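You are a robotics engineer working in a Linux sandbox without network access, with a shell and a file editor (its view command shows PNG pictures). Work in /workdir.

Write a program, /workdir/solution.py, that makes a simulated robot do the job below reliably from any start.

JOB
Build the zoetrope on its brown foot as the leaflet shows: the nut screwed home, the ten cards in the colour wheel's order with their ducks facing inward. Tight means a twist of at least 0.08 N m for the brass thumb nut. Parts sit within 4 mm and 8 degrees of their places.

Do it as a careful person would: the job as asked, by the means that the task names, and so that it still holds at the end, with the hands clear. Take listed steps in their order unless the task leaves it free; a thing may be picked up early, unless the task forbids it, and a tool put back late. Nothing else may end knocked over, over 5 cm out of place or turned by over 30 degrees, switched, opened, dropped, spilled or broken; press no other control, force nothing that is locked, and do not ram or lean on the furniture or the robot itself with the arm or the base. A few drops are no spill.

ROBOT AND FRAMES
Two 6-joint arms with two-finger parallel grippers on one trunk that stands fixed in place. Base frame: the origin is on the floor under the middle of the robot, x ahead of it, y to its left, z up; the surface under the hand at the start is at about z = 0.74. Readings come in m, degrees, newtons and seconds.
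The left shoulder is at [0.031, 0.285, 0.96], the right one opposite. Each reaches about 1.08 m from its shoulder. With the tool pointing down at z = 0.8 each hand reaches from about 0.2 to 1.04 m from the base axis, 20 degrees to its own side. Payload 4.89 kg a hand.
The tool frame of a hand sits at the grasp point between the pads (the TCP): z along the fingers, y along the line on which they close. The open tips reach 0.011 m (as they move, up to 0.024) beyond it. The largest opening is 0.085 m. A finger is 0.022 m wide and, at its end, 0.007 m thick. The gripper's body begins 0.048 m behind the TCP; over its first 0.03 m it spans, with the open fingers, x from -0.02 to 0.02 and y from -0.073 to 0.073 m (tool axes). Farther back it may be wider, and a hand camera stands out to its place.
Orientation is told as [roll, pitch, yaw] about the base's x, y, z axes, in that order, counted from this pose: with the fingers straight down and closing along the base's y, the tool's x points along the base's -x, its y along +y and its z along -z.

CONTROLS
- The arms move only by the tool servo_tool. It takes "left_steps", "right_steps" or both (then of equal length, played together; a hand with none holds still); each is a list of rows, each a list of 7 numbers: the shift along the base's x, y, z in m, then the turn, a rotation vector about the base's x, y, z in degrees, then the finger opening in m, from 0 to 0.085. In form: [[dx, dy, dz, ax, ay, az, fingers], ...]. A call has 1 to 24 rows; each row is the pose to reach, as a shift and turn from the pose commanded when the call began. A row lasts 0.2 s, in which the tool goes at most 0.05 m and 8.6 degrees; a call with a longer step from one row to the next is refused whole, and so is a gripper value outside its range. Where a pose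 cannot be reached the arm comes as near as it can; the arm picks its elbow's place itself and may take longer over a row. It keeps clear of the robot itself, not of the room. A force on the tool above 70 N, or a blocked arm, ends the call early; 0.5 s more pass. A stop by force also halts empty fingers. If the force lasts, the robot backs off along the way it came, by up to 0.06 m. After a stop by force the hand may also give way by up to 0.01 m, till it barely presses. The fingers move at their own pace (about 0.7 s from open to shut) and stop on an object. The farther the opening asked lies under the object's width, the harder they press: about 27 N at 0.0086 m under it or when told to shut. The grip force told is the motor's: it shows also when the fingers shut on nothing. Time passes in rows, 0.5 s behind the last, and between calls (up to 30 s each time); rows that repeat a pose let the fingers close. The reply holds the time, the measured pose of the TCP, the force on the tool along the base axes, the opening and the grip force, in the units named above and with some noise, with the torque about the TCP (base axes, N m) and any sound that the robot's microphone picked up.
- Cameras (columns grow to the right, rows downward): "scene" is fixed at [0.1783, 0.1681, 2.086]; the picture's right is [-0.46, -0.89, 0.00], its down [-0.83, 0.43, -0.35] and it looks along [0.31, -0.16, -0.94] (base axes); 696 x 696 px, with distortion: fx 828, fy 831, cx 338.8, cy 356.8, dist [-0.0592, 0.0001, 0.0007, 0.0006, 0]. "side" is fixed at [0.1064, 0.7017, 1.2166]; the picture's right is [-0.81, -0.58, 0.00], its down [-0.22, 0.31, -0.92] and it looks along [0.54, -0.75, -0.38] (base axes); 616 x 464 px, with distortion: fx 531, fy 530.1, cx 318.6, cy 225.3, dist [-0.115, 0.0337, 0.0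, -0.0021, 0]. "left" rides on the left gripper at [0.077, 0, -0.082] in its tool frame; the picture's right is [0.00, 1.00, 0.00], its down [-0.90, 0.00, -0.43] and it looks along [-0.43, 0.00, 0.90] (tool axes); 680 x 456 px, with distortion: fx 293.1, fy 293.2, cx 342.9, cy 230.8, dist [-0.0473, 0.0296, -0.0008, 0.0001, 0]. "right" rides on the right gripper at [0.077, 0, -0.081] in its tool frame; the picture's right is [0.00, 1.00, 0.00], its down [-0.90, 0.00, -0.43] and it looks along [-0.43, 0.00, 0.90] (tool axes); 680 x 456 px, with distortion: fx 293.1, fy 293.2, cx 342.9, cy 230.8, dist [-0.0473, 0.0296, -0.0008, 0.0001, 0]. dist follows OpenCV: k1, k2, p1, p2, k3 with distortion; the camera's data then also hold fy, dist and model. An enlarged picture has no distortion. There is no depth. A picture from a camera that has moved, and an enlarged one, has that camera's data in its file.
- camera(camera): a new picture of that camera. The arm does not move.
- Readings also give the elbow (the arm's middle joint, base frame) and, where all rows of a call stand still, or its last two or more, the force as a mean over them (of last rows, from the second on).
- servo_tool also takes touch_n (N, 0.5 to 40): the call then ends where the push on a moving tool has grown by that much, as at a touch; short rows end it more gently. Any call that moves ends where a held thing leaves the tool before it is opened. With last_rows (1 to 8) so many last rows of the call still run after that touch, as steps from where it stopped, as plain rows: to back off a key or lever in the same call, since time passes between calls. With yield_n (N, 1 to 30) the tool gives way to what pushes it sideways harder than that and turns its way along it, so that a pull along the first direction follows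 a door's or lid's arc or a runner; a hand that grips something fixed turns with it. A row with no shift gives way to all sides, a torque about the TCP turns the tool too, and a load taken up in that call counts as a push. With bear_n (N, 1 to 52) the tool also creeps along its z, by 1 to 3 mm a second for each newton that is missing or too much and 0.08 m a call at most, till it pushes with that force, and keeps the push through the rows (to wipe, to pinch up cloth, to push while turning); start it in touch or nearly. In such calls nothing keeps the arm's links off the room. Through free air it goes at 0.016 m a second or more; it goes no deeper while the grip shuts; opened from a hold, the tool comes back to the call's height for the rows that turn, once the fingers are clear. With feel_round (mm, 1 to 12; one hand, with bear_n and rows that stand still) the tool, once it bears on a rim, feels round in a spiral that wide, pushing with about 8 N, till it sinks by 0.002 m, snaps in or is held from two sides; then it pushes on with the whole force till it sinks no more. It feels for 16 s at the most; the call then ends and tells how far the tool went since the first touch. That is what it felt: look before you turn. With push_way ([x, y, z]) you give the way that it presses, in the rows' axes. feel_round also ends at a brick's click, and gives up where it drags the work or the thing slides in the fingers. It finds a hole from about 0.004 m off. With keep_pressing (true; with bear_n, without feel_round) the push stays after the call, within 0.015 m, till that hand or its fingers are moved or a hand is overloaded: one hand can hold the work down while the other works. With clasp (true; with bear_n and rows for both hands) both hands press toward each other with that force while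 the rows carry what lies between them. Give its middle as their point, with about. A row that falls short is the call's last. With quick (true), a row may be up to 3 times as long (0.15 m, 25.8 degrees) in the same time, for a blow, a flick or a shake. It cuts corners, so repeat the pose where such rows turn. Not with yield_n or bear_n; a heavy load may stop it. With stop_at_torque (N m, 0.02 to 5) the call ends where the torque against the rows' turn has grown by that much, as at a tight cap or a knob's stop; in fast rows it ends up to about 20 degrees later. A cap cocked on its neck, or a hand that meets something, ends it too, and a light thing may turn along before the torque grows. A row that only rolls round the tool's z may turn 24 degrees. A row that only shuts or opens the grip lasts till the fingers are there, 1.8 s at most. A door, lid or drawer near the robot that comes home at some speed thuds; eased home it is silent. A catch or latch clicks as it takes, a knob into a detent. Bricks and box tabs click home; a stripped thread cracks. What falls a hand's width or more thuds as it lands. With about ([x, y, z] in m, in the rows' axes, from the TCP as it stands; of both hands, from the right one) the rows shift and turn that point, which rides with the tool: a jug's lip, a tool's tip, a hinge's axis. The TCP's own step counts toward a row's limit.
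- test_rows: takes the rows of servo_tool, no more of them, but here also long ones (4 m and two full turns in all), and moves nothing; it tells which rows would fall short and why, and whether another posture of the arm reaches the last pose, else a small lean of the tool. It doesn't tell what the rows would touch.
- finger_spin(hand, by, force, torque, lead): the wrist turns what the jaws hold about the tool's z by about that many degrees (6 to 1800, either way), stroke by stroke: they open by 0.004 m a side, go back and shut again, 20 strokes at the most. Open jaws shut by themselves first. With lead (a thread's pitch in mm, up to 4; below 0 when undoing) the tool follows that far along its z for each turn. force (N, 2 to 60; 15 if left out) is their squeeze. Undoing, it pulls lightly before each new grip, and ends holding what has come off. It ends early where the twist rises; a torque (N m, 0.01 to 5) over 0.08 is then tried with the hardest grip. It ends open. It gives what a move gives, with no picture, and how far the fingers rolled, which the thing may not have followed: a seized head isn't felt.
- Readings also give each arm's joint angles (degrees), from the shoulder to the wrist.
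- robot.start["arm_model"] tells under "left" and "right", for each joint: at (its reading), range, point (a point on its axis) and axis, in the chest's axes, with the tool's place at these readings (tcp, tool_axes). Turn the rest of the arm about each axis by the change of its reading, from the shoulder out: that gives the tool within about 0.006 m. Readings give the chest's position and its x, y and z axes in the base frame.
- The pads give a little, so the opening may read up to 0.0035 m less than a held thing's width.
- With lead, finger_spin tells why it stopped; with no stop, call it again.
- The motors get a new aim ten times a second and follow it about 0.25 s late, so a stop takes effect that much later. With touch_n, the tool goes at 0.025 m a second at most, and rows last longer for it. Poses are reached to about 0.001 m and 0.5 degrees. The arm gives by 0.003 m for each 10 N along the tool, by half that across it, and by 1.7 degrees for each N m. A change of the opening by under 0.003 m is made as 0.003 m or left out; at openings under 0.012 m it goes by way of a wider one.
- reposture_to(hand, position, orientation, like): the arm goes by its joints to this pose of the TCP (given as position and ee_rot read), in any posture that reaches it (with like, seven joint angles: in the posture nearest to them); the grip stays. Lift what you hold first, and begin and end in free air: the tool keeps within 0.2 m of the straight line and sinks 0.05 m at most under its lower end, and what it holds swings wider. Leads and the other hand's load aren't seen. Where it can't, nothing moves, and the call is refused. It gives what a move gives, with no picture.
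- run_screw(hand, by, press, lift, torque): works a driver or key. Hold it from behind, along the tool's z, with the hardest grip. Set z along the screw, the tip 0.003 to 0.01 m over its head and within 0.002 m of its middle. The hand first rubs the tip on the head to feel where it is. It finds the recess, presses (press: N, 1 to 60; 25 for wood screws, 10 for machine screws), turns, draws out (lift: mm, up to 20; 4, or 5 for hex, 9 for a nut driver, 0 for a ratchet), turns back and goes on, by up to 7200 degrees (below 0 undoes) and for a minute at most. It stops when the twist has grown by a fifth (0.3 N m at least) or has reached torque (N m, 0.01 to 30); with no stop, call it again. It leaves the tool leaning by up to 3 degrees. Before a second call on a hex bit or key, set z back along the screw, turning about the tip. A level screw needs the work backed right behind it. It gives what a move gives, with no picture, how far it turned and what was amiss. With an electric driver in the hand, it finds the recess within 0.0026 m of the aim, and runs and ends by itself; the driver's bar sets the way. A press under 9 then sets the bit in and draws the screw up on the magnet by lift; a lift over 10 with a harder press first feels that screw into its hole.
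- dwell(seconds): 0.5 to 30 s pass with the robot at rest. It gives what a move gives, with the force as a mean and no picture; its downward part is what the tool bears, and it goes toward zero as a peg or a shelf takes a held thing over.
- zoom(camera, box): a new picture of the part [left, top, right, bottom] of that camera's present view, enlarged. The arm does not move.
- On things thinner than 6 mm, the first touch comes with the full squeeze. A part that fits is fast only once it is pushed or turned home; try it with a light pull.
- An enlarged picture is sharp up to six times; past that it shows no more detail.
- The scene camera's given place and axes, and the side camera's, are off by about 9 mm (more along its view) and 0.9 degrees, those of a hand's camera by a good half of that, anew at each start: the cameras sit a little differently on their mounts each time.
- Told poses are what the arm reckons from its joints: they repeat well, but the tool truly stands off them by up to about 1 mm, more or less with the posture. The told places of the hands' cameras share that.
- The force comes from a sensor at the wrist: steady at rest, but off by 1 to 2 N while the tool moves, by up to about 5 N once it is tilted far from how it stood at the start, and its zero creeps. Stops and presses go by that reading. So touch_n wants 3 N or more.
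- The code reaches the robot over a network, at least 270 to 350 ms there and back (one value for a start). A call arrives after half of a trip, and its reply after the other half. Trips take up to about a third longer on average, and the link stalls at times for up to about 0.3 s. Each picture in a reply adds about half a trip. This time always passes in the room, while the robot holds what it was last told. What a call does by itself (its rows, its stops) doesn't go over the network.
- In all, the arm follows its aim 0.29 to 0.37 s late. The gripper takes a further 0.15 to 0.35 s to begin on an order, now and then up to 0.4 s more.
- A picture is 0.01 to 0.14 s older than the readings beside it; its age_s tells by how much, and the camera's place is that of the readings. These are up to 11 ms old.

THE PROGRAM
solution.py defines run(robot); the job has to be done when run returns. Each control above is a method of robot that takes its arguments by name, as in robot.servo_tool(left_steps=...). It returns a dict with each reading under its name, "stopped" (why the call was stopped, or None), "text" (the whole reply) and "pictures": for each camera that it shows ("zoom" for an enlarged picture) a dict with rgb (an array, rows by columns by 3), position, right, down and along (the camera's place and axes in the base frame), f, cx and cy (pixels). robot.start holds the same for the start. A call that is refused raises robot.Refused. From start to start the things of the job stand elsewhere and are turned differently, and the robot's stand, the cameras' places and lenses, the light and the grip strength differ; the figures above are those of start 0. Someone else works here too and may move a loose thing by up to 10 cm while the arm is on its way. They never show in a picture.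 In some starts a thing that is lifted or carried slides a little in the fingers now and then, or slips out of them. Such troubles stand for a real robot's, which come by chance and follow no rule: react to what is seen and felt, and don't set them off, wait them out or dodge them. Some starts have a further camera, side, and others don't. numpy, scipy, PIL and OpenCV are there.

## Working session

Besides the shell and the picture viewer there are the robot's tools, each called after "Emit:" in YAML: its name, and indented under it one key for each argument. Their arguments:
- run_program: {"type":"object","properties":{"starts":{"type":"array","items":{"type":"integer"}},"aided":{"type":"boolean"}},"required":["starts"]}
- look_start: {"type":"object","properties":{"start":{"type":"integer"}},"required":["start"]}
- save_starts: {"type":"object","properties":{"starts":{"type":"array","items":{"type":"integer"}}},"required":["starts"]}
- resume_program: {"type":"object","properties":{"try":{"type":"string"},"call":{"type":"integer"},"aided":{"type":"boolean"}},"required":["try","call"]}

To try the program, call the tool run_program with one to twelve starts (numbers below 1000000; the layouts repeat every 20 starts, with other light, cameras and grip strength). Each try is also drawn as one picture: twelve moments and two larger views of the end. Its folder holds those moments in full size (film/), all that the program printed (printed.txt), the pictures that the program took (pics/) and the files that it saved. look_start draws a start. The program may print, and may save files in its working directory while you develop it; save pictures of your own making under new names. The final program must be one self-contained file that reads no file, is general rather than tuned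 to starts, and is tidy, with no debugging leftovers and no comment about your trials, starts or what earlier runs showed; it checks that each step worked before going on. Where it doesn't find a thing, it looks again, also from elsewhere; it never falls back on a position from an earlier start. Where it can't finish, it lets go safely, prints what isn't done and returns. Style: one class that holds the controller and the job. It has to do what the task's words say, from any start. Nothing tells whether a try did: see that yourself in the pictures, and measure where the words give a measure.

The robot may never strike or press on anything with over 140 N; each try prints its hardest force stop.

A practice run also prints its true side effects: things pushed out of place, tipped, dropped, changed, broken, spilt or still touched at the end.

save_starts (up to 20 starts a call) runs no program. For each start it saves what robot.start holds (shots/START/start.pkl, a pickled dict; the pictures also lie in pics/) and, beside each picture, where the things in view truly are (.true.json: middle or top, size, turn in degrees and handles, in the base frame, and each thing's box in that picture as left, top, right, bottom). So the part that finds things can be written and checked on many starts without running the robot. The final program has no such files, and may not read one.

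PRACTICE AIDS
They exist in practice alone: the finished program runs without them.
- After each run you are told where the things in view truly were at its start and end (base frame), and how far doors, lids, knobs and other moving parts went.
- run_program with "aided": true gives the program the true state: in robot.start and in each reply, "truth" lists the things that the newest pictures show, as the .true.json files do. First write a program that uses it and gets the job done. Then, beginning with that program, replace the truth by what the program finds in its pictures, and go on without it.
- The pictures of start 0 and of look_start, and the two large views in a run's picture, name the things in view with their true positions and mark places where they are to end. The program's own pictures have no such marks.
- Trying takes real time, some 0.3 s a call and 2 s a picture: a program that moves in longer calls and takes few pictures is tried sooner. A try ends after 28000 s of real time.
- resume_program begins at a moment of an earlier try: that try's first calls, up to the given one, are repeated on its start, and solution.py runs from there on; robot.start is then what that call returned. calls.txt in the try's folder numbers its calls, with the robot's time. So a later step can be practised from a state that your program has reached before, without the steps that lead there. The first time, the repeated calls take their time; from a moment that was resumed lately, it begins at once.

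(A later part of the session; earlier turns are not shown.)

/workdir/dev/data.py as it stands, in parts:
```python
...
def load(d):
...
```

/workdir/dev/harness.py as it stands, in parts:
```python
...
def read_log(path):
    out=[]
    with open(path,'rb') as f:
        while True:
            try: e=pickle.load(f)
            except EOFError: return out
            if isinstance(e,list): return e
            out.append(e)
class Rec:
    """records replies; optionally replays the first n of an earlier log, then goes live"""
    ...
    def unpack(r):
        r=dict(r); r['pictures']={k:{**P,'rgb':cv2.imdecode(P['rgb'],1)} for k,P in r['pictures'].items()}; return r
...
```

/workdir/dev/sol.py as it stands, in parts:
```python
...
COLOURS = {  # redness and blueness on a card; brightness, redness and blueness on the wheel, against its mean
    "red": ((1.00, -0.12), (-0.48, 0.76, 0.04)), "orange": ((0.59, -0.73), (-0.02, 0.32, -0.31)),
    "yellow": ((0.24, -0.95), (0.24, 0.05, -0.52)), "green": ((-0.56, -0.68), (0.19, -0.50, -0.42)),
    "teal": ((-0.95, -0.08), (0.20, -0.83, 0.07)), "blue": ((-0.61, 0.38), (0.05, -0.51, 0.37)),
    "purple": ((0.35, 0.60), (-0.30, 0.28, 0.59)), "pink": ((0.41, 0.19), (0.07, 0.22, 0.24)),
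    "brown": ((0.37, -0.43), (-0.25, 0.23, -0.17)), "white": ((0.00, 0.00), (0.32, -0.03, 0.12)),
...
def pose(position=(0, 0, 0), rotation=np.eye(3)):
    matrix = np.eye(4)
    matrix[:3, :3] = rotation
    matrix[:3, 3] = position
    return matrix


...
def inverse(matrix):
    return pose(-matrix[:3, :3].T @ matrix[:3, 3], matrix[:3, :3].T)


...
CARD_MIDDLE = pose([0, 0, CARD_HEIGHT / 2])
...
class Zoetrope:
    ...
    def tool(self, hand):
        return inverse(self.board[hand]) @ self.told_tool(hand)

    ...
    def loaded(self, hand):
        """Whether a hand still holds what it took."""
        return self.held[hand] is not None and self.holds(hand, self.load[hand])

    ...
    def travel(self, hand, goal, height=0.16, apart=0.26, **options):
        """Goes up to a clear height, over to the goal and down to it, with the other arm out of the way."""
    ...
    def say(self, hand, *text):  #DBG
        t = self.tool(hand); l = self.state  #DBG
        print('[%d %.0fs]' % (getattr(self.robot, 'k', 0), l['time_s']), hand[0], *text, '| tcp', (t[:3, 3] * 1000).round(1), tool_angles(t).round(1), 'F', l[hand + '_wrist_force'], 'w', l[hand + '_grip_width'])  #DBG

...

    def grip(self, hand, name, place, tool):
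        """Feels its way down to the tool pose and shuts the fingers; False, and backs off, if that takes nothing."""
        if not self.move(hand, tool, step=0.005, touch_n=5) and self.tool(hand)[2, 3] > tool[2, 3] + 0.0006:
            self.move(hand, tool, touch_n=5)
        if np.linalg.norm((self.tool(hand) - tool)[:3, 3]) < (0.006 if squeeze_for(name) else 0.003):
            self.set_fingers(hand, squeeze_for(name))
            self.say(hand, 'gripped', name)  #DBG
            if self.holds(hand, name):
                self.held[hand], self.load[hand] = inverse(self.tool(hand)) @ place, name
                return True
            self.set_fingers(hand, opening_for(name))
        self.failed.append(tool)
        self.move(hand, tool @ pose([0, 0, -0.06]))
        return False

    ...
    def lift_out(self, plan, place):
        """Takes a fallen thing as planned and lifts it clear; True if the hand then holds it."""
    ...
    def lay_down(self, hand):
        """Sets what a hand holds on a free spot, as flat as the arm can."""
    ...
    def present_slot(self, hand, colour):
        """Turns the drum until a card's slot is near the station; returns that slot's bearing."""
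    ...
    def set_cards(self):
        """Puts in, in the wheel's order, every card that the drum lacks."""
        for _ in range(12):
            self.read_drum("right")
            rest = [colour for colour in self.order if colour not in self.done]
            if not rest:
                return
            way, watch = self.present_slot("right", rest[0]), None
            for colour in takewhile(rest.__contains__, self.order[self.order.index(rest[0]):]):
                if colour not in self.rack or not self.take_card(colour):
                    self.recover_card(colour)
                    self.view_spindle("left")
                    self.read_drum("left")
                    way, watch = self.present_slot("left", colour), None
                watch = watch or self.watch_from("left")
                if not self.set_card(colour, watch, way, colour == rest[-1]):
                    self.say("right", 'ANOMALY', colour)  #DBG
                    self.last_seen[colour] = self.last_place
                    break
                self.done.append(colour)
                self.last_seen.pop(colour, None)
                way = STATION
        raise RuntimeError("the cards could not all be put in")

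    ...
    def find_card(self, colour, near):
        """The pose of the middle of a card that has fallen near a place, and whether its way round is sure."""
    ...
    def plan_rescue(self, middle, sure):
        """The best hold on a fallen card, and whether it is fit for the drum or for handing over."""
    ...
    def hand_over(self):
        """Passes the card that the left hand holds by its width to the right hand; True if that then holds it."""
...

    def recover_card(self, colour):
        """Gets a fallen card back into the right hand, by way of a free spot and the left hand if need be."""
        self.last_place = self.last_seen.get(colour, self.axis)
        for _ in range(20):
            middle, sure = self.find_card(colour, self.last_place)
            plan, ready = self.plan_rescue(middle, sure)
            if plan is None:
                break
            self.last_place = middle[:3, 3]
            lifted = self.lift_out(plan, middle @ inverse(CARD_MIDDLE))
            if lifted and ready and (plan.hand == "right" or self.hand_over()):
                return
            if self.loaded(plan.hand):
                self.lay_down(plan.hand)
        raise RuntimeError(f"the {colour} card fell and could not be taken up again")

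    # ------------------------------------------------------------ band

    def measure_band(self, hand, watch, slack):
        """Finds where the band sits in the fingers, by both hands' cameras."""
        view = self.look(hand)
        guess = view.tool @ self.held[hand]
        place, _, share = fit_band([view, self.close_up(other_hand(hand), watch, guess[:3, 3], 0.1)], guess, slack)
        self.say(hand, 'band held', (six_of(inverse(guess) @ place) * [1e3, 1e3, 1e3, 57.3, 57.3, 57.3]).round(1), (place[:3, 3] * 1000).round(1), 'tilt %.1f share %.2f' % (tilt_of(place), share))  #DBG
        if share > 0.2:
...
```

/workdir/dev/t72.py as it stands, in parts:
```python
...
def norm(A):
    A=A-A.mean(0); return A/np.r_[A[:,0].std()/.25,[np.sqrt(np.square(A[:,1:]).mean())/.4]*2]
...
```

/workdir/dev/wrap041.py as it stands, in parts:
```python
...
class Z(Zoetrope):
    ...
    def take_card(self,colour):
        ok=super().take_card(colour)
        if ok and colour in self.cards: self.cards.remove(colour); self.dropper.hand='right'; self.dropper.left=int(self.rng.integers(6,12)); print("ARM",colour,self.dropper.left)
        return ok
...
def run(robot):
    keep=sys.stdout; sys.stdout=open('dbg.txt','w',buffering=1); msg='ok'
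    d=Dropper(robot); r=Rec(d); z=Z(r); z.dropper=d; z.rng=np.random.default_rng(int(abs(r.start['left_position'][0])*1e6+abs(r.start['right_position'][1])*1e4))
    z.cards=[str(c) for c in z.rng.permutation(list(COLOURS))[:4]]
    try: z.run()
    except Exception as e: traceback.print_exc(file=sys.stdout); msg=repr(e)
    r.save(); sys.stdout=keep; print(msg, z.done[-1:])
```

```bash
cd /workdir/dev; grep -n "ARM" /workdir/runs/041_start5231/dbg.txt; awk '/ARM brown/{f=1} f' /workdir/runs/041_start5231/dbg.txt | cut -c1-165 | head -150
```

```text
89:ARM yellow 10
149:ARM purple 9
198:ARM brown 10
ARM brown 10
[636 1398s] r STOP INJECTED drop | tcp [ -41.  -148.6  171.3] [48.5 -1.  -0.2] F [1.0, 0.0, 0.0] w 0.0
[637 1400s] r ANOMALY brown | tcp [ -41.  -148.6  171.3] [48.5 -1.  -0.2] F [1.1, 0.1, -0.2] w 0.018
   drum scores [1.38 1.35 1.39 1.37 1.29 1.33 0.48 0.38 1.34 1.38]
   slot misses [1.11 4.95 5.58]
[641 1407s] r standing {'red': (199, 3.5), 'orange': (163, 0.0), 'yellow': (127, -4.5), 'green': (91, -0.5), 'teal': (55, -0.5), 'blue': (19, -0.5), 'purple': (343, 
   card search brown [ -70.7 -152.    18.3] share 0.63
   card search brown [ -70.7 -152.4   18.5] share 0.72
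   way round: front -8.06 up 13.74
plan width 604 ('right', array([-23.,   0.,  15.]), 'cost 3.40 clear 13.0 spare 157')
[675 1479s] r STOP stopped in row 16 (right hand): the force on the tool changed by as much as was asked; the commanded pose now  | tcp [ -46.7 -162.6   40.3] [-22.8
[676 1480s] r gripped width | tcp [ -46.8 -163.1   42. ] [-22.8   0.2  15.1] F [-0.5, 1.1, 4.2] w 0.036
[676 1480s] r lift [ 0.  0. 22.] | tcp [ -46.8 -163.1   42. ] [-22.8   0.2  15.1] F [-0.5, 1.1, 4.2] w 0.036
plan width 792 ('right', array([-45.,  -0.,  15.]), 'cost 3.52 clear 13.5 spare 82')
SOUND 679 .0001, 1.0, 0.0001], [0.0001, -0.0001, 1.0]]|heard: thud|stopped in row 9 (right hand): the held thing left the tool; the commanded pose is now the measure
[679 1489s] r STOP stopped in row 9 (right hand): the held thing left the tool; the commanded pose is now the measured one | tcp [-76.4   9.2 210.1] [-34.7  -0.   15
[679 1489s] r laid down [-120.  180.    0.] | tcp [-76.4   9.2 210.1] [-34.7  -0.   15.2] F [-0.1, 0.0, 0.2] w 0.032
   card search brown [-68.1 -18.4  50.6] share 0.29
   card search brown [-85.9 -19.4  53.7] share 0.38
   card search brown [-65.7 -19.   53.1] share 0.28
   card search brown [-71.  -16.6  61.5] share 0.29
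   card search brown [-86.4 -27.1  35.4] share 0.28
   card search brown [-87.7 -30.7  61.7] share 0.25
   card search brown [-43.8  54.8  26.6] share 0.26
   card search brown [-62.8 -23.5  76.8] share 0.39
   card search brown [-95.3 -37.9  40.2] share 0.27
   card search brown [-84.5 -18.1  52.2] share 0.53
   way round: front 5.12 up 17.73
plan width 546 ('right', array([-52., -11.,  19.]), 'cost 33.94 clear -6.2 spare 100')
plan length 714 ('right', array([ 37.,   6., -45.]), 'cost 28.30 clear -4.5 spare 349')
[836 1801s] r STOP stopped in row 12 (right hand): the force on the tool changed by as much as was asked; the commanded pose now  | tcp [-112.1  -44.4   74.3] [ 37.1
   card search brown [-68.2 -17.4  54. ] share 0.31
   card search brown [-84.7 -17.5  52.4] share 0.40
   card search brown [-66.  -18.6  50.3] share 0.27
   card search brown [-68.1 -17.5  57.7] share 0.28
   card search brown [-81.6 -24.4  31.6] share 0.27
   card search brown [-84.4 -17.1  52.2] share 0.48
   way round: front 4.48 up 18.00
plan width 538 ('right', array([-53., -11.,  19.]), 'cost 33.49 clear -6.0 spare 102')
plan length 714 ('left', array([-144.,   -6.,   40.]), 'cost 29.64 clear -4.8 spare 159')
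[932 1996s] l STOP stopped in row 13 (left hand): the force on the tool changed by as much as was asked; the commanded pose now l | tcp [-111.8  -41.4   76.7] [-143.
   card search brown [-67.5 -18.9  53.8] share 0.30
   card search brown [-86.2 -17.1  52.3] share 0.41
   card search brown [-91.2 -22.7  51.8] share 0.31
   card search brown [-91.  -22.5  53.2] share 0.28
   card search brown [-79.  -30.5  -0. ] share 0.32
   card search brown [-85.6 -16.4  51. ] share 0.42
   card search brown [-59.7  19.7  91.6] share 0.31
   card search brown [-90.  -14.2  54.8] share 0.27
   card search brown [-76.1 -25.7  18.1] share 0.28
   card search brown [-85.1 -16.1  52.2] share 0.48
   way round: front 3.97 up 13.95
plan width 526 ('right', array([-56., -11.,  19.]), 'cost 37.98 clear -7.4 spare 106')
plan length 714 ('right', array([ 33.,   6., -44.]), 'cost 28.83 clear -4.1 spare 350')
[1089 2306s] r STOP stopped in row 12 (right hand): the force on the tool changed by as much as was asked; the commanded pose now  | tcp [-114.5  -39.3   74.5] [ 32.
   card search brown [-69.2 -16.8  50.7] share 0.31
   card search brown [-86.4 -16.1  52.4] share 0.39
   card search brown [-64.3 -53.   36.2] share 0.33
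   card search brown [-77.5 -23.7  51.3] share 0.27
   card search brown [-70.5 -16.4  56.3] share 0.31
   card search brown [-86.2 -16.   52.3] share 0.43
   way round: front 6.27 up 13.13
plan width 550 ('right', array([-60., -11.,  19.]), 'cost 32.69 clear -5.8 spare 115')
plan length 738 ('left', array([-150.,   -5.,   40.]), 'cost 29.18 clear -4.0 spare 181')
[1185 2502s] l STOP stopped in row 13 (left hand): the force on the tool changed by as much as was asked; the commanded pose now l | tcp [-112.8  -34.9   75.4] [-149
   card search brown [-68.2 -17.5  53.5] share 0.32
   card search brown [-85.4 -14.8  52.2] share 0.53
   way round: front 5.24 up 17.25
plan width 524 ('right', array([-53., -11., -10.]), 'cost 36.47 clear -7.0 spare 126')
plan length 714 ('right', array([ 31.,   6., -39.]), 'cost 30.33 clear -3.9 spare 341')
[1221 2587s] r STOP stopped in row 12 (right hand): the force on the tool changed by as much as was asked; the commanded pose now  | tcp [-114.7  -36.2   76.9] [ 31.
   card search brown [-68.7 -17.6  53.8] share 0.31
   card search brown [-87.6 -15.   52.5] share 0.40
   card search brown [-67.  -17.5  52. ] share 0.24
   card search brown [-70.5 -16.2  57. ] share 0.32
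   card search brown [-107.9    5.4   48.3] share 0.32
   card search brown [-69.2 -16.9  51.4] share 0.28
   card search brown [-92.7   7.9 103.6] share 0.29
   card search brown [-68.9 -17.4  52.1] share 0.27
   card search brown [-73.7 -27.8 -17.4] share 0.30
   card search brown [-90.3 -17.1  47.4] share 0.29
   card search brown [-93.9 -18.4  53.7] share 0.38
   card search brown [-86.1 -14.1  52.2] share 0.49
   way round: front 5.10 up 14.26
plan width 540 ('right', array([-54., -11., -10.]), 'cost 35.37 clear -6.6 spare 126')
plan length 714 ('left', array([-151.,   -6.,   39.]), 'cost 32.83 clear -4.5 spare 182')
[1408 2950s] l STOP stopped in row 12 (left hand): the force on the tool changed by as much as was asked; the commanded pose now l | tcp [-114.2  -33.5   75.3] [-150
   card search brown [-68.9 -17.1  53.8] share 0.31
   card search brown [-87.4 -14.7  52.5] share 0.38
   card search brown [-66.8 -17.3  51.9] share 0.25
   card search brown [-70.6 -16.6  62.3] share 0.29
   card search brown [-66.1 -47.2  26.9] share 0.26
   card search brown [-87.  -14.5  52.7] share 0.39
   card search brown [-99.6  24.7  77.1] share 0.30
   card search brown [-69.  -17.   51.4] share 0.31
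   card search brown [-72.1 -22.8  13.4] share 0.25
   card search brown [-86.3 -13.9  51.5] share 0.44
   way round: front 4.33 up -13.75
plan width 464 ('right', array([-60., -11.,  23.]), 'cost 36.79 clear -7.0 spare 111')
plan length 720 ('right', array([ 31.,   4., -40.]), 'cost 34.52 clear -4.6 spare 341')
[1565 3258s] r STOP stopped in row 13 (right hand): the force on the tool changed by as much as was asked; the commanded pose now  | tcp [-116.   -34.4   75.4] [ 30.
   card search brown [-69.8 -17.2  51.8] share 0.31
   card search brown [-87.5 -13.   50.9] share 0.44
   way round: front 5.41 up 16.99
plan width 12 ('left', array([-61.,  -9.,  17.]), 'cost 46.84 clear -10.9 spare 48')
plan width 534 ('right', array([-61.,  -9.,  17.]), 'cost 28.18 clear -4.4 spare 129')
[1600 3342s] r STOP stopped in row 13 (right hand): the force on the tool changed by as much as was asked; the commanded pose now  | tcp [-65.6 -36.9  92. ] [-61.2  
   card search brown [-70.7 -15.9  51.9] share 0.30
   card search brown [-87.5 -12.   52.2] share 0.51
   way round: front 5.42 up -17.69
plan width 534 ('right', array([117.,  11., -19.]), 'cost 33.32 clear -5.9 spare 119')
plan length 714 ('left', array([-154.,   -5.,   39.]), 'cost 32.49 clear -3.8 spare 195')
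[1636 3425s] l STOP stopped in row 13 (left hand): the force on the tool changed by as much as was asked; the commanded pose now l | tcp [-116.6  -30.4   73.1] [-153
   card search brown [-94.3 -17.3  51.7] share 0.29
   card search brown [-86.8 -12.1  52.2] share 0.48
   way round: front 5.32 up 15.38
plan width 536 ('right', array([117.,  11., -19.]), 'cost 34.98 clear -6.4 spare 119')
plan length 708 ('right', array([ 26.,   6., -40.]), 'cost 33.94 clear -3.8 spare 341')
[1672 3512s] r STOP stopped in row 12 (right hand): the force on the tool changed by as much as was asked; the commanded pose now  | tcp [-118.2  -31.4   77.3] [ 26.
   card search brown [-71.  -16.4  53.1] share 0.32
   card search brown [-91.1 -13.8  54.1] share 0.29
   card search brown [-67.3 -17.2  48.9] share 0.25
   card search brown [-73.9 -14.2  62.1] share 0.31
   card search brown [-110.6    7.9   47.4] share 0.33
   card search brown [-90.9 -12.5  53.6] share 0.30
   card search brown [-92.6   9.5 105.4] share 0.29
   card search brown [-71.6 -15.4  51.8] share 0.30
   card search brown [-76.5 -19.2  15.7] share 0.28
   card search brown [-87.9 -11.4  52.2] share 0.48
   way round: front 5.24 up -11.72
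plan width 530 ('right', array([115.,  11., -19.]), 'cost 33.52 clear -6.0 spare 124')
[1828 3819s] r STOP stopped in row 8 (right hand): the force on the tool changed by as much as was asked; the commanded pose now l | tcp [-63.7 -34.5 109.4] [114.9  
   card search brown [-71.9 -15.6  50.8] share 0.28
   card search brown [-88.  -11.4  52.2] share 0.48
   way round: front 5.42 up 17.51
plan width 536 ('right', array([-65., -11.,  19.]), 'cost 33.93 clear -5.5 spare 124')
[1863 3900s] r STOP stopped in row 11 (right hand): the force on the tool changed by as much as was asked; the commanded pose now  | tcp [-64.5 -35.4 101.8] [-65.5 -
   card search brown [-71.8 -15.   50.9] share 0.31
   card search brown [-88.  -11.2  52.2] share 0.51
   way round: front 4.62 up -17.75
plan width 536 ('right', array([115.,  11., -19.]), 'cost 34.44 clear -5.7 spare 124')
[1898 3981s] r STOP stopped in row 12 (right hand): the force on the tool changed by as much as was asked; the commanded pose now  | tcp [-65.5 -35.2  95.3] [114.3  
   card search brown [-71.3 -15.8  51.7] share 0.31
   card search brown [-87.5 -11.9  52.2] share 0.50
   way round: front 5.43 up 19.71
plan width 542 ('right', array([-64., -11.,  19.]), 'cost 35.86 clear -5.5 spare 122')
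[1933 4062s] r STOP stopped in row 12 (right hand): the force on the tool changed by as much as was asked; the commanded pose now  | tcp [-64.2 -36.   98.4] [-64.1 -
   card search brown [-71.2 -15.7  51.8] share 0.33
   card search brown [-87.7 -11.6  52.2] share 0.50
   way round: front 5.42 up -17.20
```

```bash
cd /workdir/dev; awk '/ARM orange/{f=1} /ARM green/{f=0} f' /workdir/runs/041_start5315/dbg.txt | sed 's/stopped in row.*| tcp/tcp/' | cut -c1-165 | head -75; python3 - <<'E'
import sys; sys.path.insert(0,'/workdir/dev')
from harness import *
L=read_log('/workdir/runs/041_start5315/log.pkl')
ims=[]
for k in range(296,312):
    e=L[k]
    if e[0]=='zoom' and (e[1]['box'][2]-e[1]['box'][0]<680 or k>307): ims.append(cv2.resize(Rec.unpack(e[2])['pictures']['zoom']['rgb'],(510,342)))
ims=ims[-6:]
while len(ims)<6: ims.append(0*ims[0])
cv2.imwrite('/tmp/o5315.png',np.vstack([np.hstack(ims[:3]),np.hstack(ims[3:])])[...,::-1])
print([t for t in L[309][2]['truth'] if t['name']=='picture card'][1])
E
```

```text
ARM orange 11
[241 536s] r STOP INJECTED drop | tcp [ -78.1 -181.4  171.5] [41.5 -1.1  0.2] F [-0.5, 0.2, 0.6] w 0.0
[242 538s] r ANOMALY orange | tcp [ -78.1 -181.4  171.5] [41.5 -1.1  0.2] F [-0.4, -0.1, 0.9] w 0.018
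   drum scores [0.26 0.34 0.33 0.42 0.33 0.35 0.35 0.37 1.38 0.46]
   slot misses [0.09 0.64 1.61]
[246 544s] r standing {'red': (306, -4.5)} | tcp [-24.   45.6 211.4] [44.8  0.  12. ] F [0.0, 0.4, 0.7] w 0.0851
   card search orange [ -32.4 -224.2   19.4] share 0.27
   card search orange [ -60.4 -230.4   27.5] share 0.29
   card search orange [ -56.9 -228.1   17.9] share 0.52
   card search orange [ -57.2 -228.4   18.4] share 0.61
   way round: front 8.01 up 18.47
plan width 12 ('left', array([-32.,   0., -15.]), 'cost 45.45 clear -10.4 spare 119')
plan width 576 ('right', array([-32.,   0., -15.]), 'cost 30.01 clear -5.2 spare 376')
[310 681s] r STOP tcp [ -56.4 -227.7   50.7] [-32.5   0.3 -15. ] F [-0.2, 0.0, 3.3] w 0.0464
   card search orange [ -57.2 -228.4   18.2] share 0.54
   card search orange [ -57.  -228.4   17.1] share 0.59
   way round: front 8.10 up -20.60
plan width 12 ('left', array([-33.,   0., -15.]), 'cost 45.47 clear -10.4 spare 137')
plan width 576 ('right', array([147.,  -0.,  20.]), 'cost 30.14 clear -5.1 spare 384')
[345 763s] r STOP tcp [ -53.9 -229.9   47. ] [146.8   0.1  19.8] F [-1.9, 0.0, 0.3] w 0.0464
   card search orange [ -57.2 -228.4   18.2] share 0.56
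   card search orange [ -57.5 -228.    18.2] share 0.63
   way round: front 8.07 up -21.36
plan width 12 ('left', array([-33.,  -0., -15.]), 'cost 45.36 clear -10.4 spare 137')
plan width 576 ('right', array([-33.,  -0., -15.]), 'cost 31.83 clear -5.2 spare 375')
[380 842s] r STOP tcp [ -56.5 -227.7   50.8] [-32.7   0.3 -15.1] F [-0.6, 0.9, 1.6] w 0.0464
   card search orange [ -57.2 -228.4   18.1] share 0.56
   card search orange [ -57.3 -228.2   18.3] share 0.62
   way round: front 8.07 up -22.02
plan width 12 ('left', array([-33.,  -0., -15.]), 'cost 45.57 clear -10.5 spare 136')
plan width 576 ('right', array([147.,   0.,  15.]), 'cost 32.24 clear -5.2 spare 376')
[415 926s] r STOP tcp [ -56.9 -227.7   51.5] [147.2  -0.1  15.1] F [-0.5, 1.0, 2.6] w 0.0464
   card search orange [ -37.6 -222.8   24.1] share 0.27
   card search orange [ -57.6 -228.3   18.5] share 0.65
   way round: front 8.08 up 21.63
plan width 12 ('left', array([-33.,   0., -15.]), 'cost 45.43 clear -10.4 spare 137')
plan width 576 ('right', array([-33.,   0., -20.]), 'cost 33.39 clear -5.0 spare 385')
[450 1004s] r STOP tcp [ -54.4 -231.2   45.9] [-33.1  -0.2 -19.9] F [-2.0, -0.1, -0.3] w 0.0461
   card search orange [ -57.4 -228.1   17.1] share 0.59
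   card search orange [ -57.2 -228.4   18.4] share 0.59
   way round: front 8.07 up 22.47
plan width 12 ('left', array([-33.,   0., -15.]), 'cost 45.78 clear -10.5 spare 136')
plan width 576 ('right', array([-33.,   0.,  15.]), 'cost 33.57 clear -6.3 spare 304')
[484 1081s] r STOP tcp [ -71.5 -218.5   46.4] [-32.5  -0.   15.1] F [1.3, 1.0, 0.9] w 0.0464
   card search orange [ -57.2 -228.4   18.2] share 0.56
   card search orange [ -57.3 -228.3   18.3] share 0.55
   way round: front 7.26 up -16.83
plan width 12 ('left', array([-33.,   0., -15.]), 'cost 45.72 clear -10.5 spare 136')
plan width 576 ('right', array([147.,  -0., -15.]), 'cost 34.00 clear -6.3 spare 304')
[519 1164s] r STOP tcp [ -71.3 -218.7   48. ] [147.4  -0.1 -14.9] F [1.6, 0.7, 1.0] w 0.0461
   card search orange [ -57.2 -228.3   18.1] share 0.56
   card search orange [ -57.1 -228.3   17.3] share 0.59
   way round: front 8.10 up 18.76
plan width 12 ('left', array([-33.,   0., -15.]), 'cost 45.36 clear -10.4 spare 137')
plan width 576 ('right', array([147.,  -0.,  20.]), 'cost 34.25 clear -5.2 spare 384')
[553 1237s] r STOP tcp [ -54.8 -229.9   47.4] [146.7   0.   20.1] F [-1.5, 0.1, 0.3] w 0.0461
   card search orange [ -57.3 -228.5   18.1] share 0.57
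   card search orange [ -57.2 -228.4   18.4] share 0.57
   way round: front 8.07 up -20.56
plan width 12 ('left', array([-33.,   0., -15.]), 'cost 45.76 clear -10.5 spare 136')
plan width 576 ('right', array([-33.,   0.,  15.]), 'cost 35.55 clear -6.3 spare 304')
[588 1313s] r STOP tcp [ -71.5 -218.3   48.6] [-32.6   0.1  15. ] F [1.7, 0.9, 0.0] w 0.0461
   card search orange [ -57.6 -228.3   16.9] share 0.57
   card search orange [ -57.3 -228.1   18.2] share 0.65
   way round: front 8.07 up 19.93
plan width 12 ('left', array([-33.,  -0., -15.]), 'cost 45.49 clear -10.4 spare 137')
plan width 576 ('right', array([-33.,  -0., -15.]), 'cost 35.91 clear -5.2 spare 376')
[624 1392s] r gripped width | tcp [ -54.8 -229.3   41.6] [-32.7   0.  -15.3] F [-2.1, 1.7, 8.9] w 0.036
[624 1392s] r lift [-16. -89.  22.] | tcp [ -54.8 -229.3   41.6] [-32.7   0.  -15.3] F [-2.1, 1.7, 8.9] w 0.036
[625 1394s] r STOP tcp [ -55.1 -232.5   41.7] [-32.7   0.  -15.4] F [-1.1, -1.0, 6.1] w 0.036
plan width 792 ('right', array([ 45.,  -0., -15.]), 'cost 0.62 clear 28.2 spare 216')
[628 1405s] r STOP tcp [-117.4  182.4   26.1] [ 45.4  -0.2 -14.9] F [0.5, 0.3, 2.0] w 0.036
[628 1405s] r laid down [-120.  180.    0.] | tcp [-117.4  182.4   26.1] [ 45.4  -0.2 -14.9] F [0.5, 0.3, 2.0] w 0.036
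   card search orange [-120.7  178.7    2.6] share 0.94
   way round: front 3.69 up 17.95
{'name': 'picture card', 'centre': [0.623, -0.243, 0.773], 'size': [0.036, 0.002, 0.072], 'yaw': -122.0, 'tilt': 90, 'foot_top_z': [0.772, 0.774]}
```

View /tmp/o5315.png

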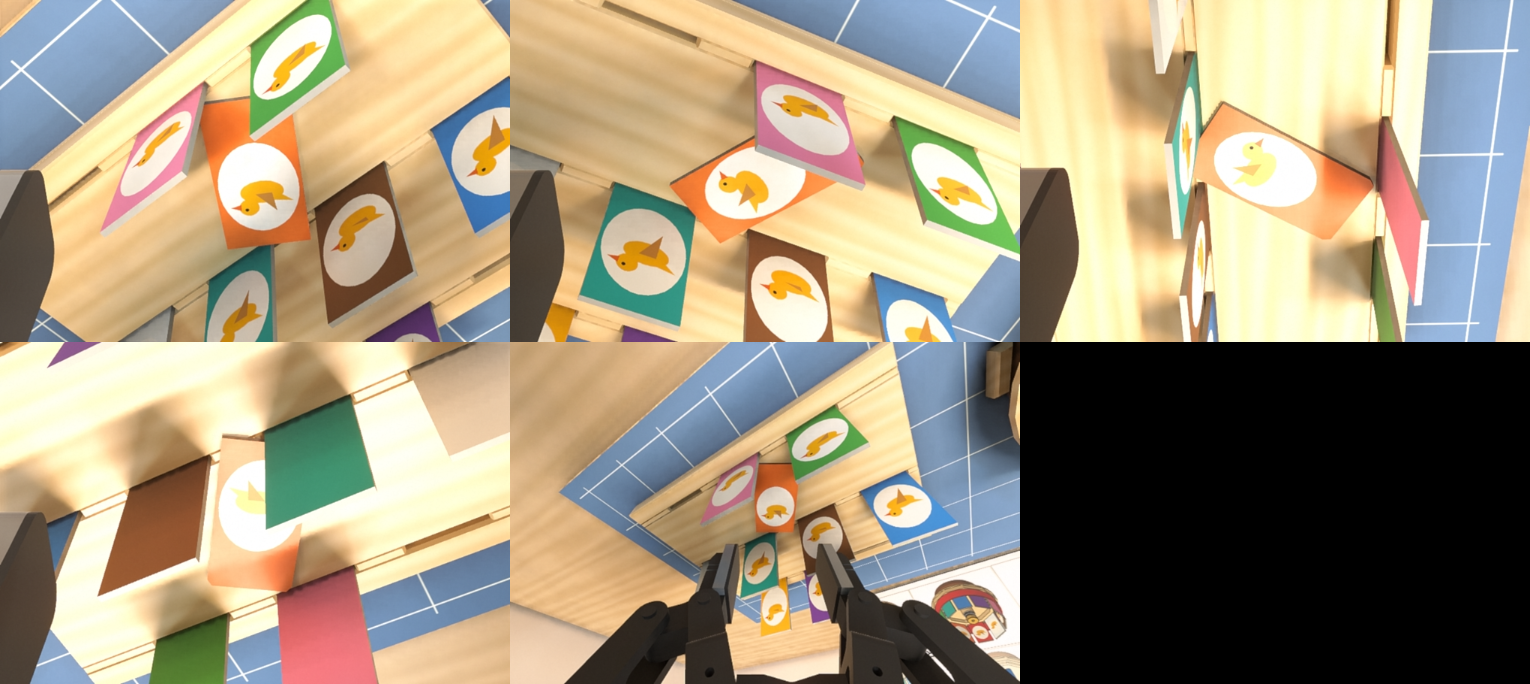

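```bash
cd /workdir/dev; python3 - <<'E'
p='src/c_job.py'; s=open(p).read()
def rep(a,b):
    global s
    assert s.count(a)==1,a
    s=s.replace(a,b)
rep('''        """Puts in, in the wheel's order, every card that the drum lacks."""
        for _ in range(12):
''','''        """Puts in, in the wheel's order, every card that the drum lacks; one that is hemmed in comes last."""
        waiting = []
        for _ in range(16):
''')
rep('''                return
            way, watch = self.present_slot("right", rest[0]), None
''','''                return
            rest = [colour for colour in rest if colour not in waiting] or rest
            way, watch = self.present_slot("right", rest[0]), None
''')
rep('''                    self.recover_card(colour)
''','''                    if not self.recover_card(colour):
                        waiting.append(colour)
                        break
''')
a=s.index('    def recover_card'); b=s.index('    # ------------------------------------------------------------ band')
s=s[:a]+'''    def carry_round(self, hand):
        """Takes a card that is held only by its edges to the left of the drum, without passing over the work."""
        rotation = self.tool(hand)[:3, :3]
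        for y in (-0.16, 0.15):
            if self.loaded(hand):
                self.travel(hand, pose(self.axis + [-0.15, y, 0.21], rotation), 0.21, settle=0)

    def recover_card(self, colour):
        """Gets a fallen card back into the right hand, by way of a free spot and the left hand if need be.

        Returns False, and leaves it, if it lies flat between cards in the rack that leave the fingers no room.
        """
        self.last_place = self.last_seen.get(colour, self.axis)
        for _ in range(20):
            middle, sure = self.find_card(colour, self.last_place)
            plan, ready = self.plan_rescue(middle, sure)
            if plan is None:
                break
            self.last_place = self.last_seen[colour] = middle[:3, 3]
            among = any(np.linalg.norm((place - middle)[:2, 3]) < 0.07 for place in self.rack.values())
            if among and plan.room < 0 and abs(middle[2, 1]) > 0.999:
                self.say("right", 'WAITS', colour)  #DBG
                return False
            if self.lift_out(plan, middle @ inverse(CARD_MIDDLE)) and plan.name != "card" and middle[1, 3] < 0:
                self.carry_round(plan.hand)
            if self.loaded(plan.hand) and ready and (plan.hand == "right" or self.hand_over()):
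                return True
            if self.loaded(plan.hand):
                self.lay_down(plan.hand)
        raise RuntimeError(f"the {colour} card fell and could not be taken up again")

'''+s[b:]
open(p,'w').write(s)
E
./build.sh; cp sol.py sol042.py; python3 - <<'E'
import sys; sys.path.insert(0,'/workdir/dev')
import pickle
key={}
for n in (5315,5231,4225):
    st=pickle.load(open(f'/workdir/runs/041_start{n}/log.pkl','rb'))[2]
    key[n]=int(abs(st['left_position'][0])*1e6+abs(st['right_position'][1])*1e4)
print(key)
s=open('/workdir/dev/wrap041.py').read().replace('sol041','sol042')
s=s.replace("self.cards.remove(colour); self.dropper.hand='right'; self.dropper.left=int(self.rng.integers(6,12))","self.dropper.hand='right'; self.dropper.left=self.cards.pop(colour)")
plans={key[5315]:(dict(orange=11),0),key[5231]:(dict(brown=10),1),key[4225]:(dict(green=11,brown=11),0)}
s=s.replace("    z.cards=[str(c) for c in z.rng.permutation(list(COLOURS))[:4]]","    z.cards,z.again=%r[int(abs(r.start['left_position'][0])*1e6+abs(r.start['right_position'][1])*1e4)]"%plans)
s=s.replace("    def grip(self","""    def carry_round(self,hand):
        if self.again: self.again-=1; self.dropper.hand=hand; self.dropper.left=12; print('ARM round')
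        super().carry_round(hand); self.say(hand,'ROUND',self.loaded(hand))
    def grip(self""")
open('/workdir/dev/wrap042.py','w').write(s)
E
grep -h "^plan" /workdir/runs/041_start{4162,4225,4256}/dbg.txt | grep -E "width|length|card" | awk '{print $(NF-2)}' | sort -n | head -20 | tr '\n' ' '; python3 -c "import ast;ast.parse(open('/workdir/dev/wrap042.py').read())"; cp wrap042.py /workdir/solution.py
```

```text
{5315: 547512, 5231: 606038, 4225: 602069}
-2.9 -0.7 -0.2 3.0 3.4 3.4 3.7 5.0 5.0 5.2 8.4 8.4 9.5 9.8 9.8 10.4 10.7 12.1 12.1 12.8 
```

Emit:
run_program:
  starts: [5315,5231,4225]
  aided: true

```text
start 5315: the program ran to its end; ended at 1327 s after 625 calls; force stops 0; side effects: none; picture: runs/042_start5315/film.png
truly, at the start (base frame, m): bearing bead middle [0.815, -0.215, 0.763], turned -109.0 degrees; drum disc middle [0.61, 0.18, 0.776], turned -90.0 degrees; picture card middle [0.73, -0.19, 0.796], turned -90.0 degrees; picture card middle [0.58, -0.31, 0.796], turned -90.0 degrees; picture card middle [0.73, -0.31, 0.796], turned -90.0 degrees; picture card middle [0.58, -0.19, 0.796], turned -90.0 degrees; picture card middle [0.655, -0.28, 0.796], turned -90.0 degrees; picture card middle [0.655, -0.16, 0.796], turned -90.0 degrees; picture card middle [0.73, -0.25, 0.796], turned -90.0 degrees; picture card middle [0.58, -0.25, 0.796], turned -90.0 degrees; picture card middle [0.655, -0.22, 0.796], turned -90.0 degrees; picture card middle [0.655, -0.34, 0.796], turned -90.0 degrees; drum band middle [0.853, 0.311, 0.767], turned 107.0 degrees; thick washer middle [0.665, -0.099, 0.76], turned 5.0 degrees; brass thumb nut middle [0.8, 0.173, 0.763], turned 49.0 degrees; zoetrope foot middle [0.62, -0.015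, 0.807], turned -90.0 degrees
truly, at the end (base frame, m): bearing bead middle [0.62, -0.015, 0.789], turned 78.0 degrees; drum disc middle [0.62, -0.015, 0.816], turned -143.0 degrees; picture card middle [0.582, -0.069, 0.836], turned 145.0 degrees; picture card middle [0.557, -0.037, 0.836], turned 109.0 degrees; picture card middle [0.556, 0.004, 0.836], turned 73.0 degrees; picture card middle [0.58, 0.038, 0.836], turned 37.0 degrees; picture card middle [0.618, 0.051, 0.836], turned 1.0 degrees; picture card middle [0.657, 0.039, 0.836], turned -35.0 degrees; picture card middle [0.682, 0.007, 0.836], turned -71.0 degrees; picture card middle [0.683, -0.034, 0.836], turned -107.0 degrees; picture card middle [0.66, -0.068, 0.836], turned -143.0 degrees; picture card middle [0.621, -0.081, 0.836], turned -179.0 degrees; drum band middle [0.62, -0.016, 0.823], turned 36.0 degrees; thick washer middle [0.62, -0.015, 0.84], turned -138.0 degrees; brass thumb nut middle [0.62, -0.015, 0.852], turned 44.0 degrees; orange t-shirt middle [0.694, 0.557, 0.778], its own corners (two of the hem, then the upper outer ends) [[0.65, 0.572, 0.745], [0.705, 0.575, 0.745], [0.793, 0.576, 0.745], [0.649, 0.506, 0.745]], the middle of its top edge [0.723, 0.555, 0.801], 19% lying open
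ok ['white']

start 5231: the program ran to its end; ended at 1387 s after 675 calls; force stops 0; side effects: none; picture: runs/042_start5231/film.png
truly, at the start (base frame, m): bearing bead middle [0.86, -0.144, 0.763], turned 127.0 degrees; drum disc middle [0.664, 0.172, 0.776], turned -175.0 degrees; picture card middle [0.83, -0.19, 0.796], turned -90.0 degrees; picture card middle [0.68, -0.31, 0.796], turned -90.0 degrees; picture card middle [0.83, -0.31, 0.796], turned -90.0 degrees; picture card middle [0.68, -0.19, 0.796], turned -90.0 degrees; picture card middle [0.755, -0.28, 0.796], turned -90.0 degrees; picture card middle [0.755, -0.16, 0.796], turned -90.0 degrees; picture card middle [0.83, -0.25, 0.796], turned -90.0 degrees; picture card middle [0.68, -0.25, 0.796], turned -90.0 degrees; picture card middle [0.755, -0.22, 0.796], turned -90.0 degrees; picture card middle [0.755, -0.34, 0.796], turned -90.0 degrees; drum band middle [0.928, 0.309, 0.768], turned 169.0 degrees; thick washer middle [0.836, 0.002, 0.76], turned -112.0 degrees; brass thumb nut middle [0.907, -0.224, 0.763], turned -112.0 degrees; zoetrope foot middle [0.72, -0.015, 0.807], turned -90.0 degrees
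truly, at the end (base frame, m): bearing bead middle [0.721, -0.016, 0.789], turned -115.0 degrees; drum disc middle [0.721, -0.016, 0.816], turned 144.0 degrees; picture card middle [0.682, -0.069, 0.836], turned 144.0 degrees; picture card middle [0.658, -0.036, 0.836], turned 108.0 degrees; picture card middle [0.657, 0.004, 0.836], turned 72.0 degrees; picture card middle [0.681, 0.038, 0.836], turned 36.0 degrees; picture card middle [0.72, 0.05, 0.836], turned 0.0 degrees; picture card middle [0.759, 0.038, 0.836], turned -36.0 degrees; picture card middle [0.783, 0.005, 0.836], turned -72.0 degrees; picture card middle [0.781, -0.035, 0.836], turned -108.0 degrees; picture card middle [0.76, -0.069, 0.836], turned -144.0 degrees; picture card middle [0.721, -0.082, 0.836], turned -180.0 degrees; drum band middle [0.721, -0.015, 0.823], turned 96.0 degrees; thick washer middle [0.72, -0.016, 0.84], turned -123.0 degrees; brass thumb nut middle [0.721, -0.016, 0.852], turned -151.0 degrees; orange t-shirt middle [0.794, 0.557, 0.778], its own corners (two of the hem, then the upper outer ends) [[0.75, 0.572, 0.745], [0.805, 0.575, 0.745], [0.893, 0.576, 0.745], [0.749, 0.505, 0.745]], the middle of its top edge [0.824, 0.555, 0.801], 19% lying open
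ok ['white']

start 4225: the program ran to its end; ended at 1322 s after 619 calls; force stops 0; side effects: none; picture: runs/042_start4225/film.png
truly, at the start (base frame, m): bearing bead middle [0.838, -0.018, 0.763], turned -64.0 degrees; drum disc middle [0.677, 0.066, 0.776], turned 99.0 degrees; picture card middle [0.83, -0.29, 0.796], turned -90.0 degrees; picture card middle [0.68, -0.41, 0.796], turned -90.0 degrees; picture card middle [0.83, -0.41, 0.796], turned -90.0 degrees; picture card middle [0.68, -0.29, 0.796], turned -90.0 degrees; picture card middle [0.755, -0.38, 0.796], turned -90.0 degrees; picture card middle [0.755, -0.26, 0.796], turned -90.0 degrees; picture card middle [0.83, -0.35, 0.796], turned -90.0 degrees; picture card middle [0.68, -0.35, 0.796], turned -90.0 degrees; picture card middle [0.755, -0.32, 0.796], turned -90.0 degrees; picture card middle [0.755, -0.44, 0.796], turned -90.0 degrees; drum band middle [0.928, 0.227, 0.765], turned 142.0 degrees; thick washer middle [0.923, 0.0, 0.76], turned -156.0 degrees; brass thumb nut middle [0.931, -0.084, 0.763], turned -41.0 degrees; zoetrope foot middle [0.72, -0.115, 0.807], turned -90.0 degrees
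truly, at the end (base frame, m): bearing bead middle [0.721, -0.114, 0.789], turned -38.0 degrees; drum disc middle [0.72, -0.114, 0.816], turned 37.0 degrees; picture card middle [0.683, -0.166, 0.836], turned 145.0 degrees; picture card middle [0.659, -0.135, 0.836], turned 109.0 degrees; picture card middle [0.657, -0.095, 0.836], turned 73.0 degrees; picture card middle [0.68, -0.061, 0.836], turned 37.0 degrees; picture card middle [0.719, -0.048, 0.836], turned 1.0 degrees; picture card middle [0.757, -0.062, 0.836], turned -35.0 degrees; picture card middle [0.781, -0.093, 0.836], turned -71.0 degrees; picture card middle [0.783, -0.134, 0.836], turned -107.0 degrees; picture card middle [0.758, -0.165, 0.836], turned -143.0 degrees; picture card middle [0.721, -0.178, 0.836], turned -179.0 degrees; drum band middle [0.721, -0.114, 0.823], turned 57.0 degrees; thick washer middle [0.72, -0.114, 0.84], turned 142.0 degrees; brass thumb nut middle [0.72, -0.114, 0.852], turned -34.0 degrees; orange t-shirt middle [0.794, 0.457, 0.778], its own corners (two of the hem, then the upper outer ends) [[0.75, 0.472, 0.745], [0.805, 0.475, 0.745], [0.893, 0.476, 0.745], [0.749, 0.405, 0.745]], the middle of its top edge [0.824, 0.455, 0.801], 19% lying open
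ok ['white']
```

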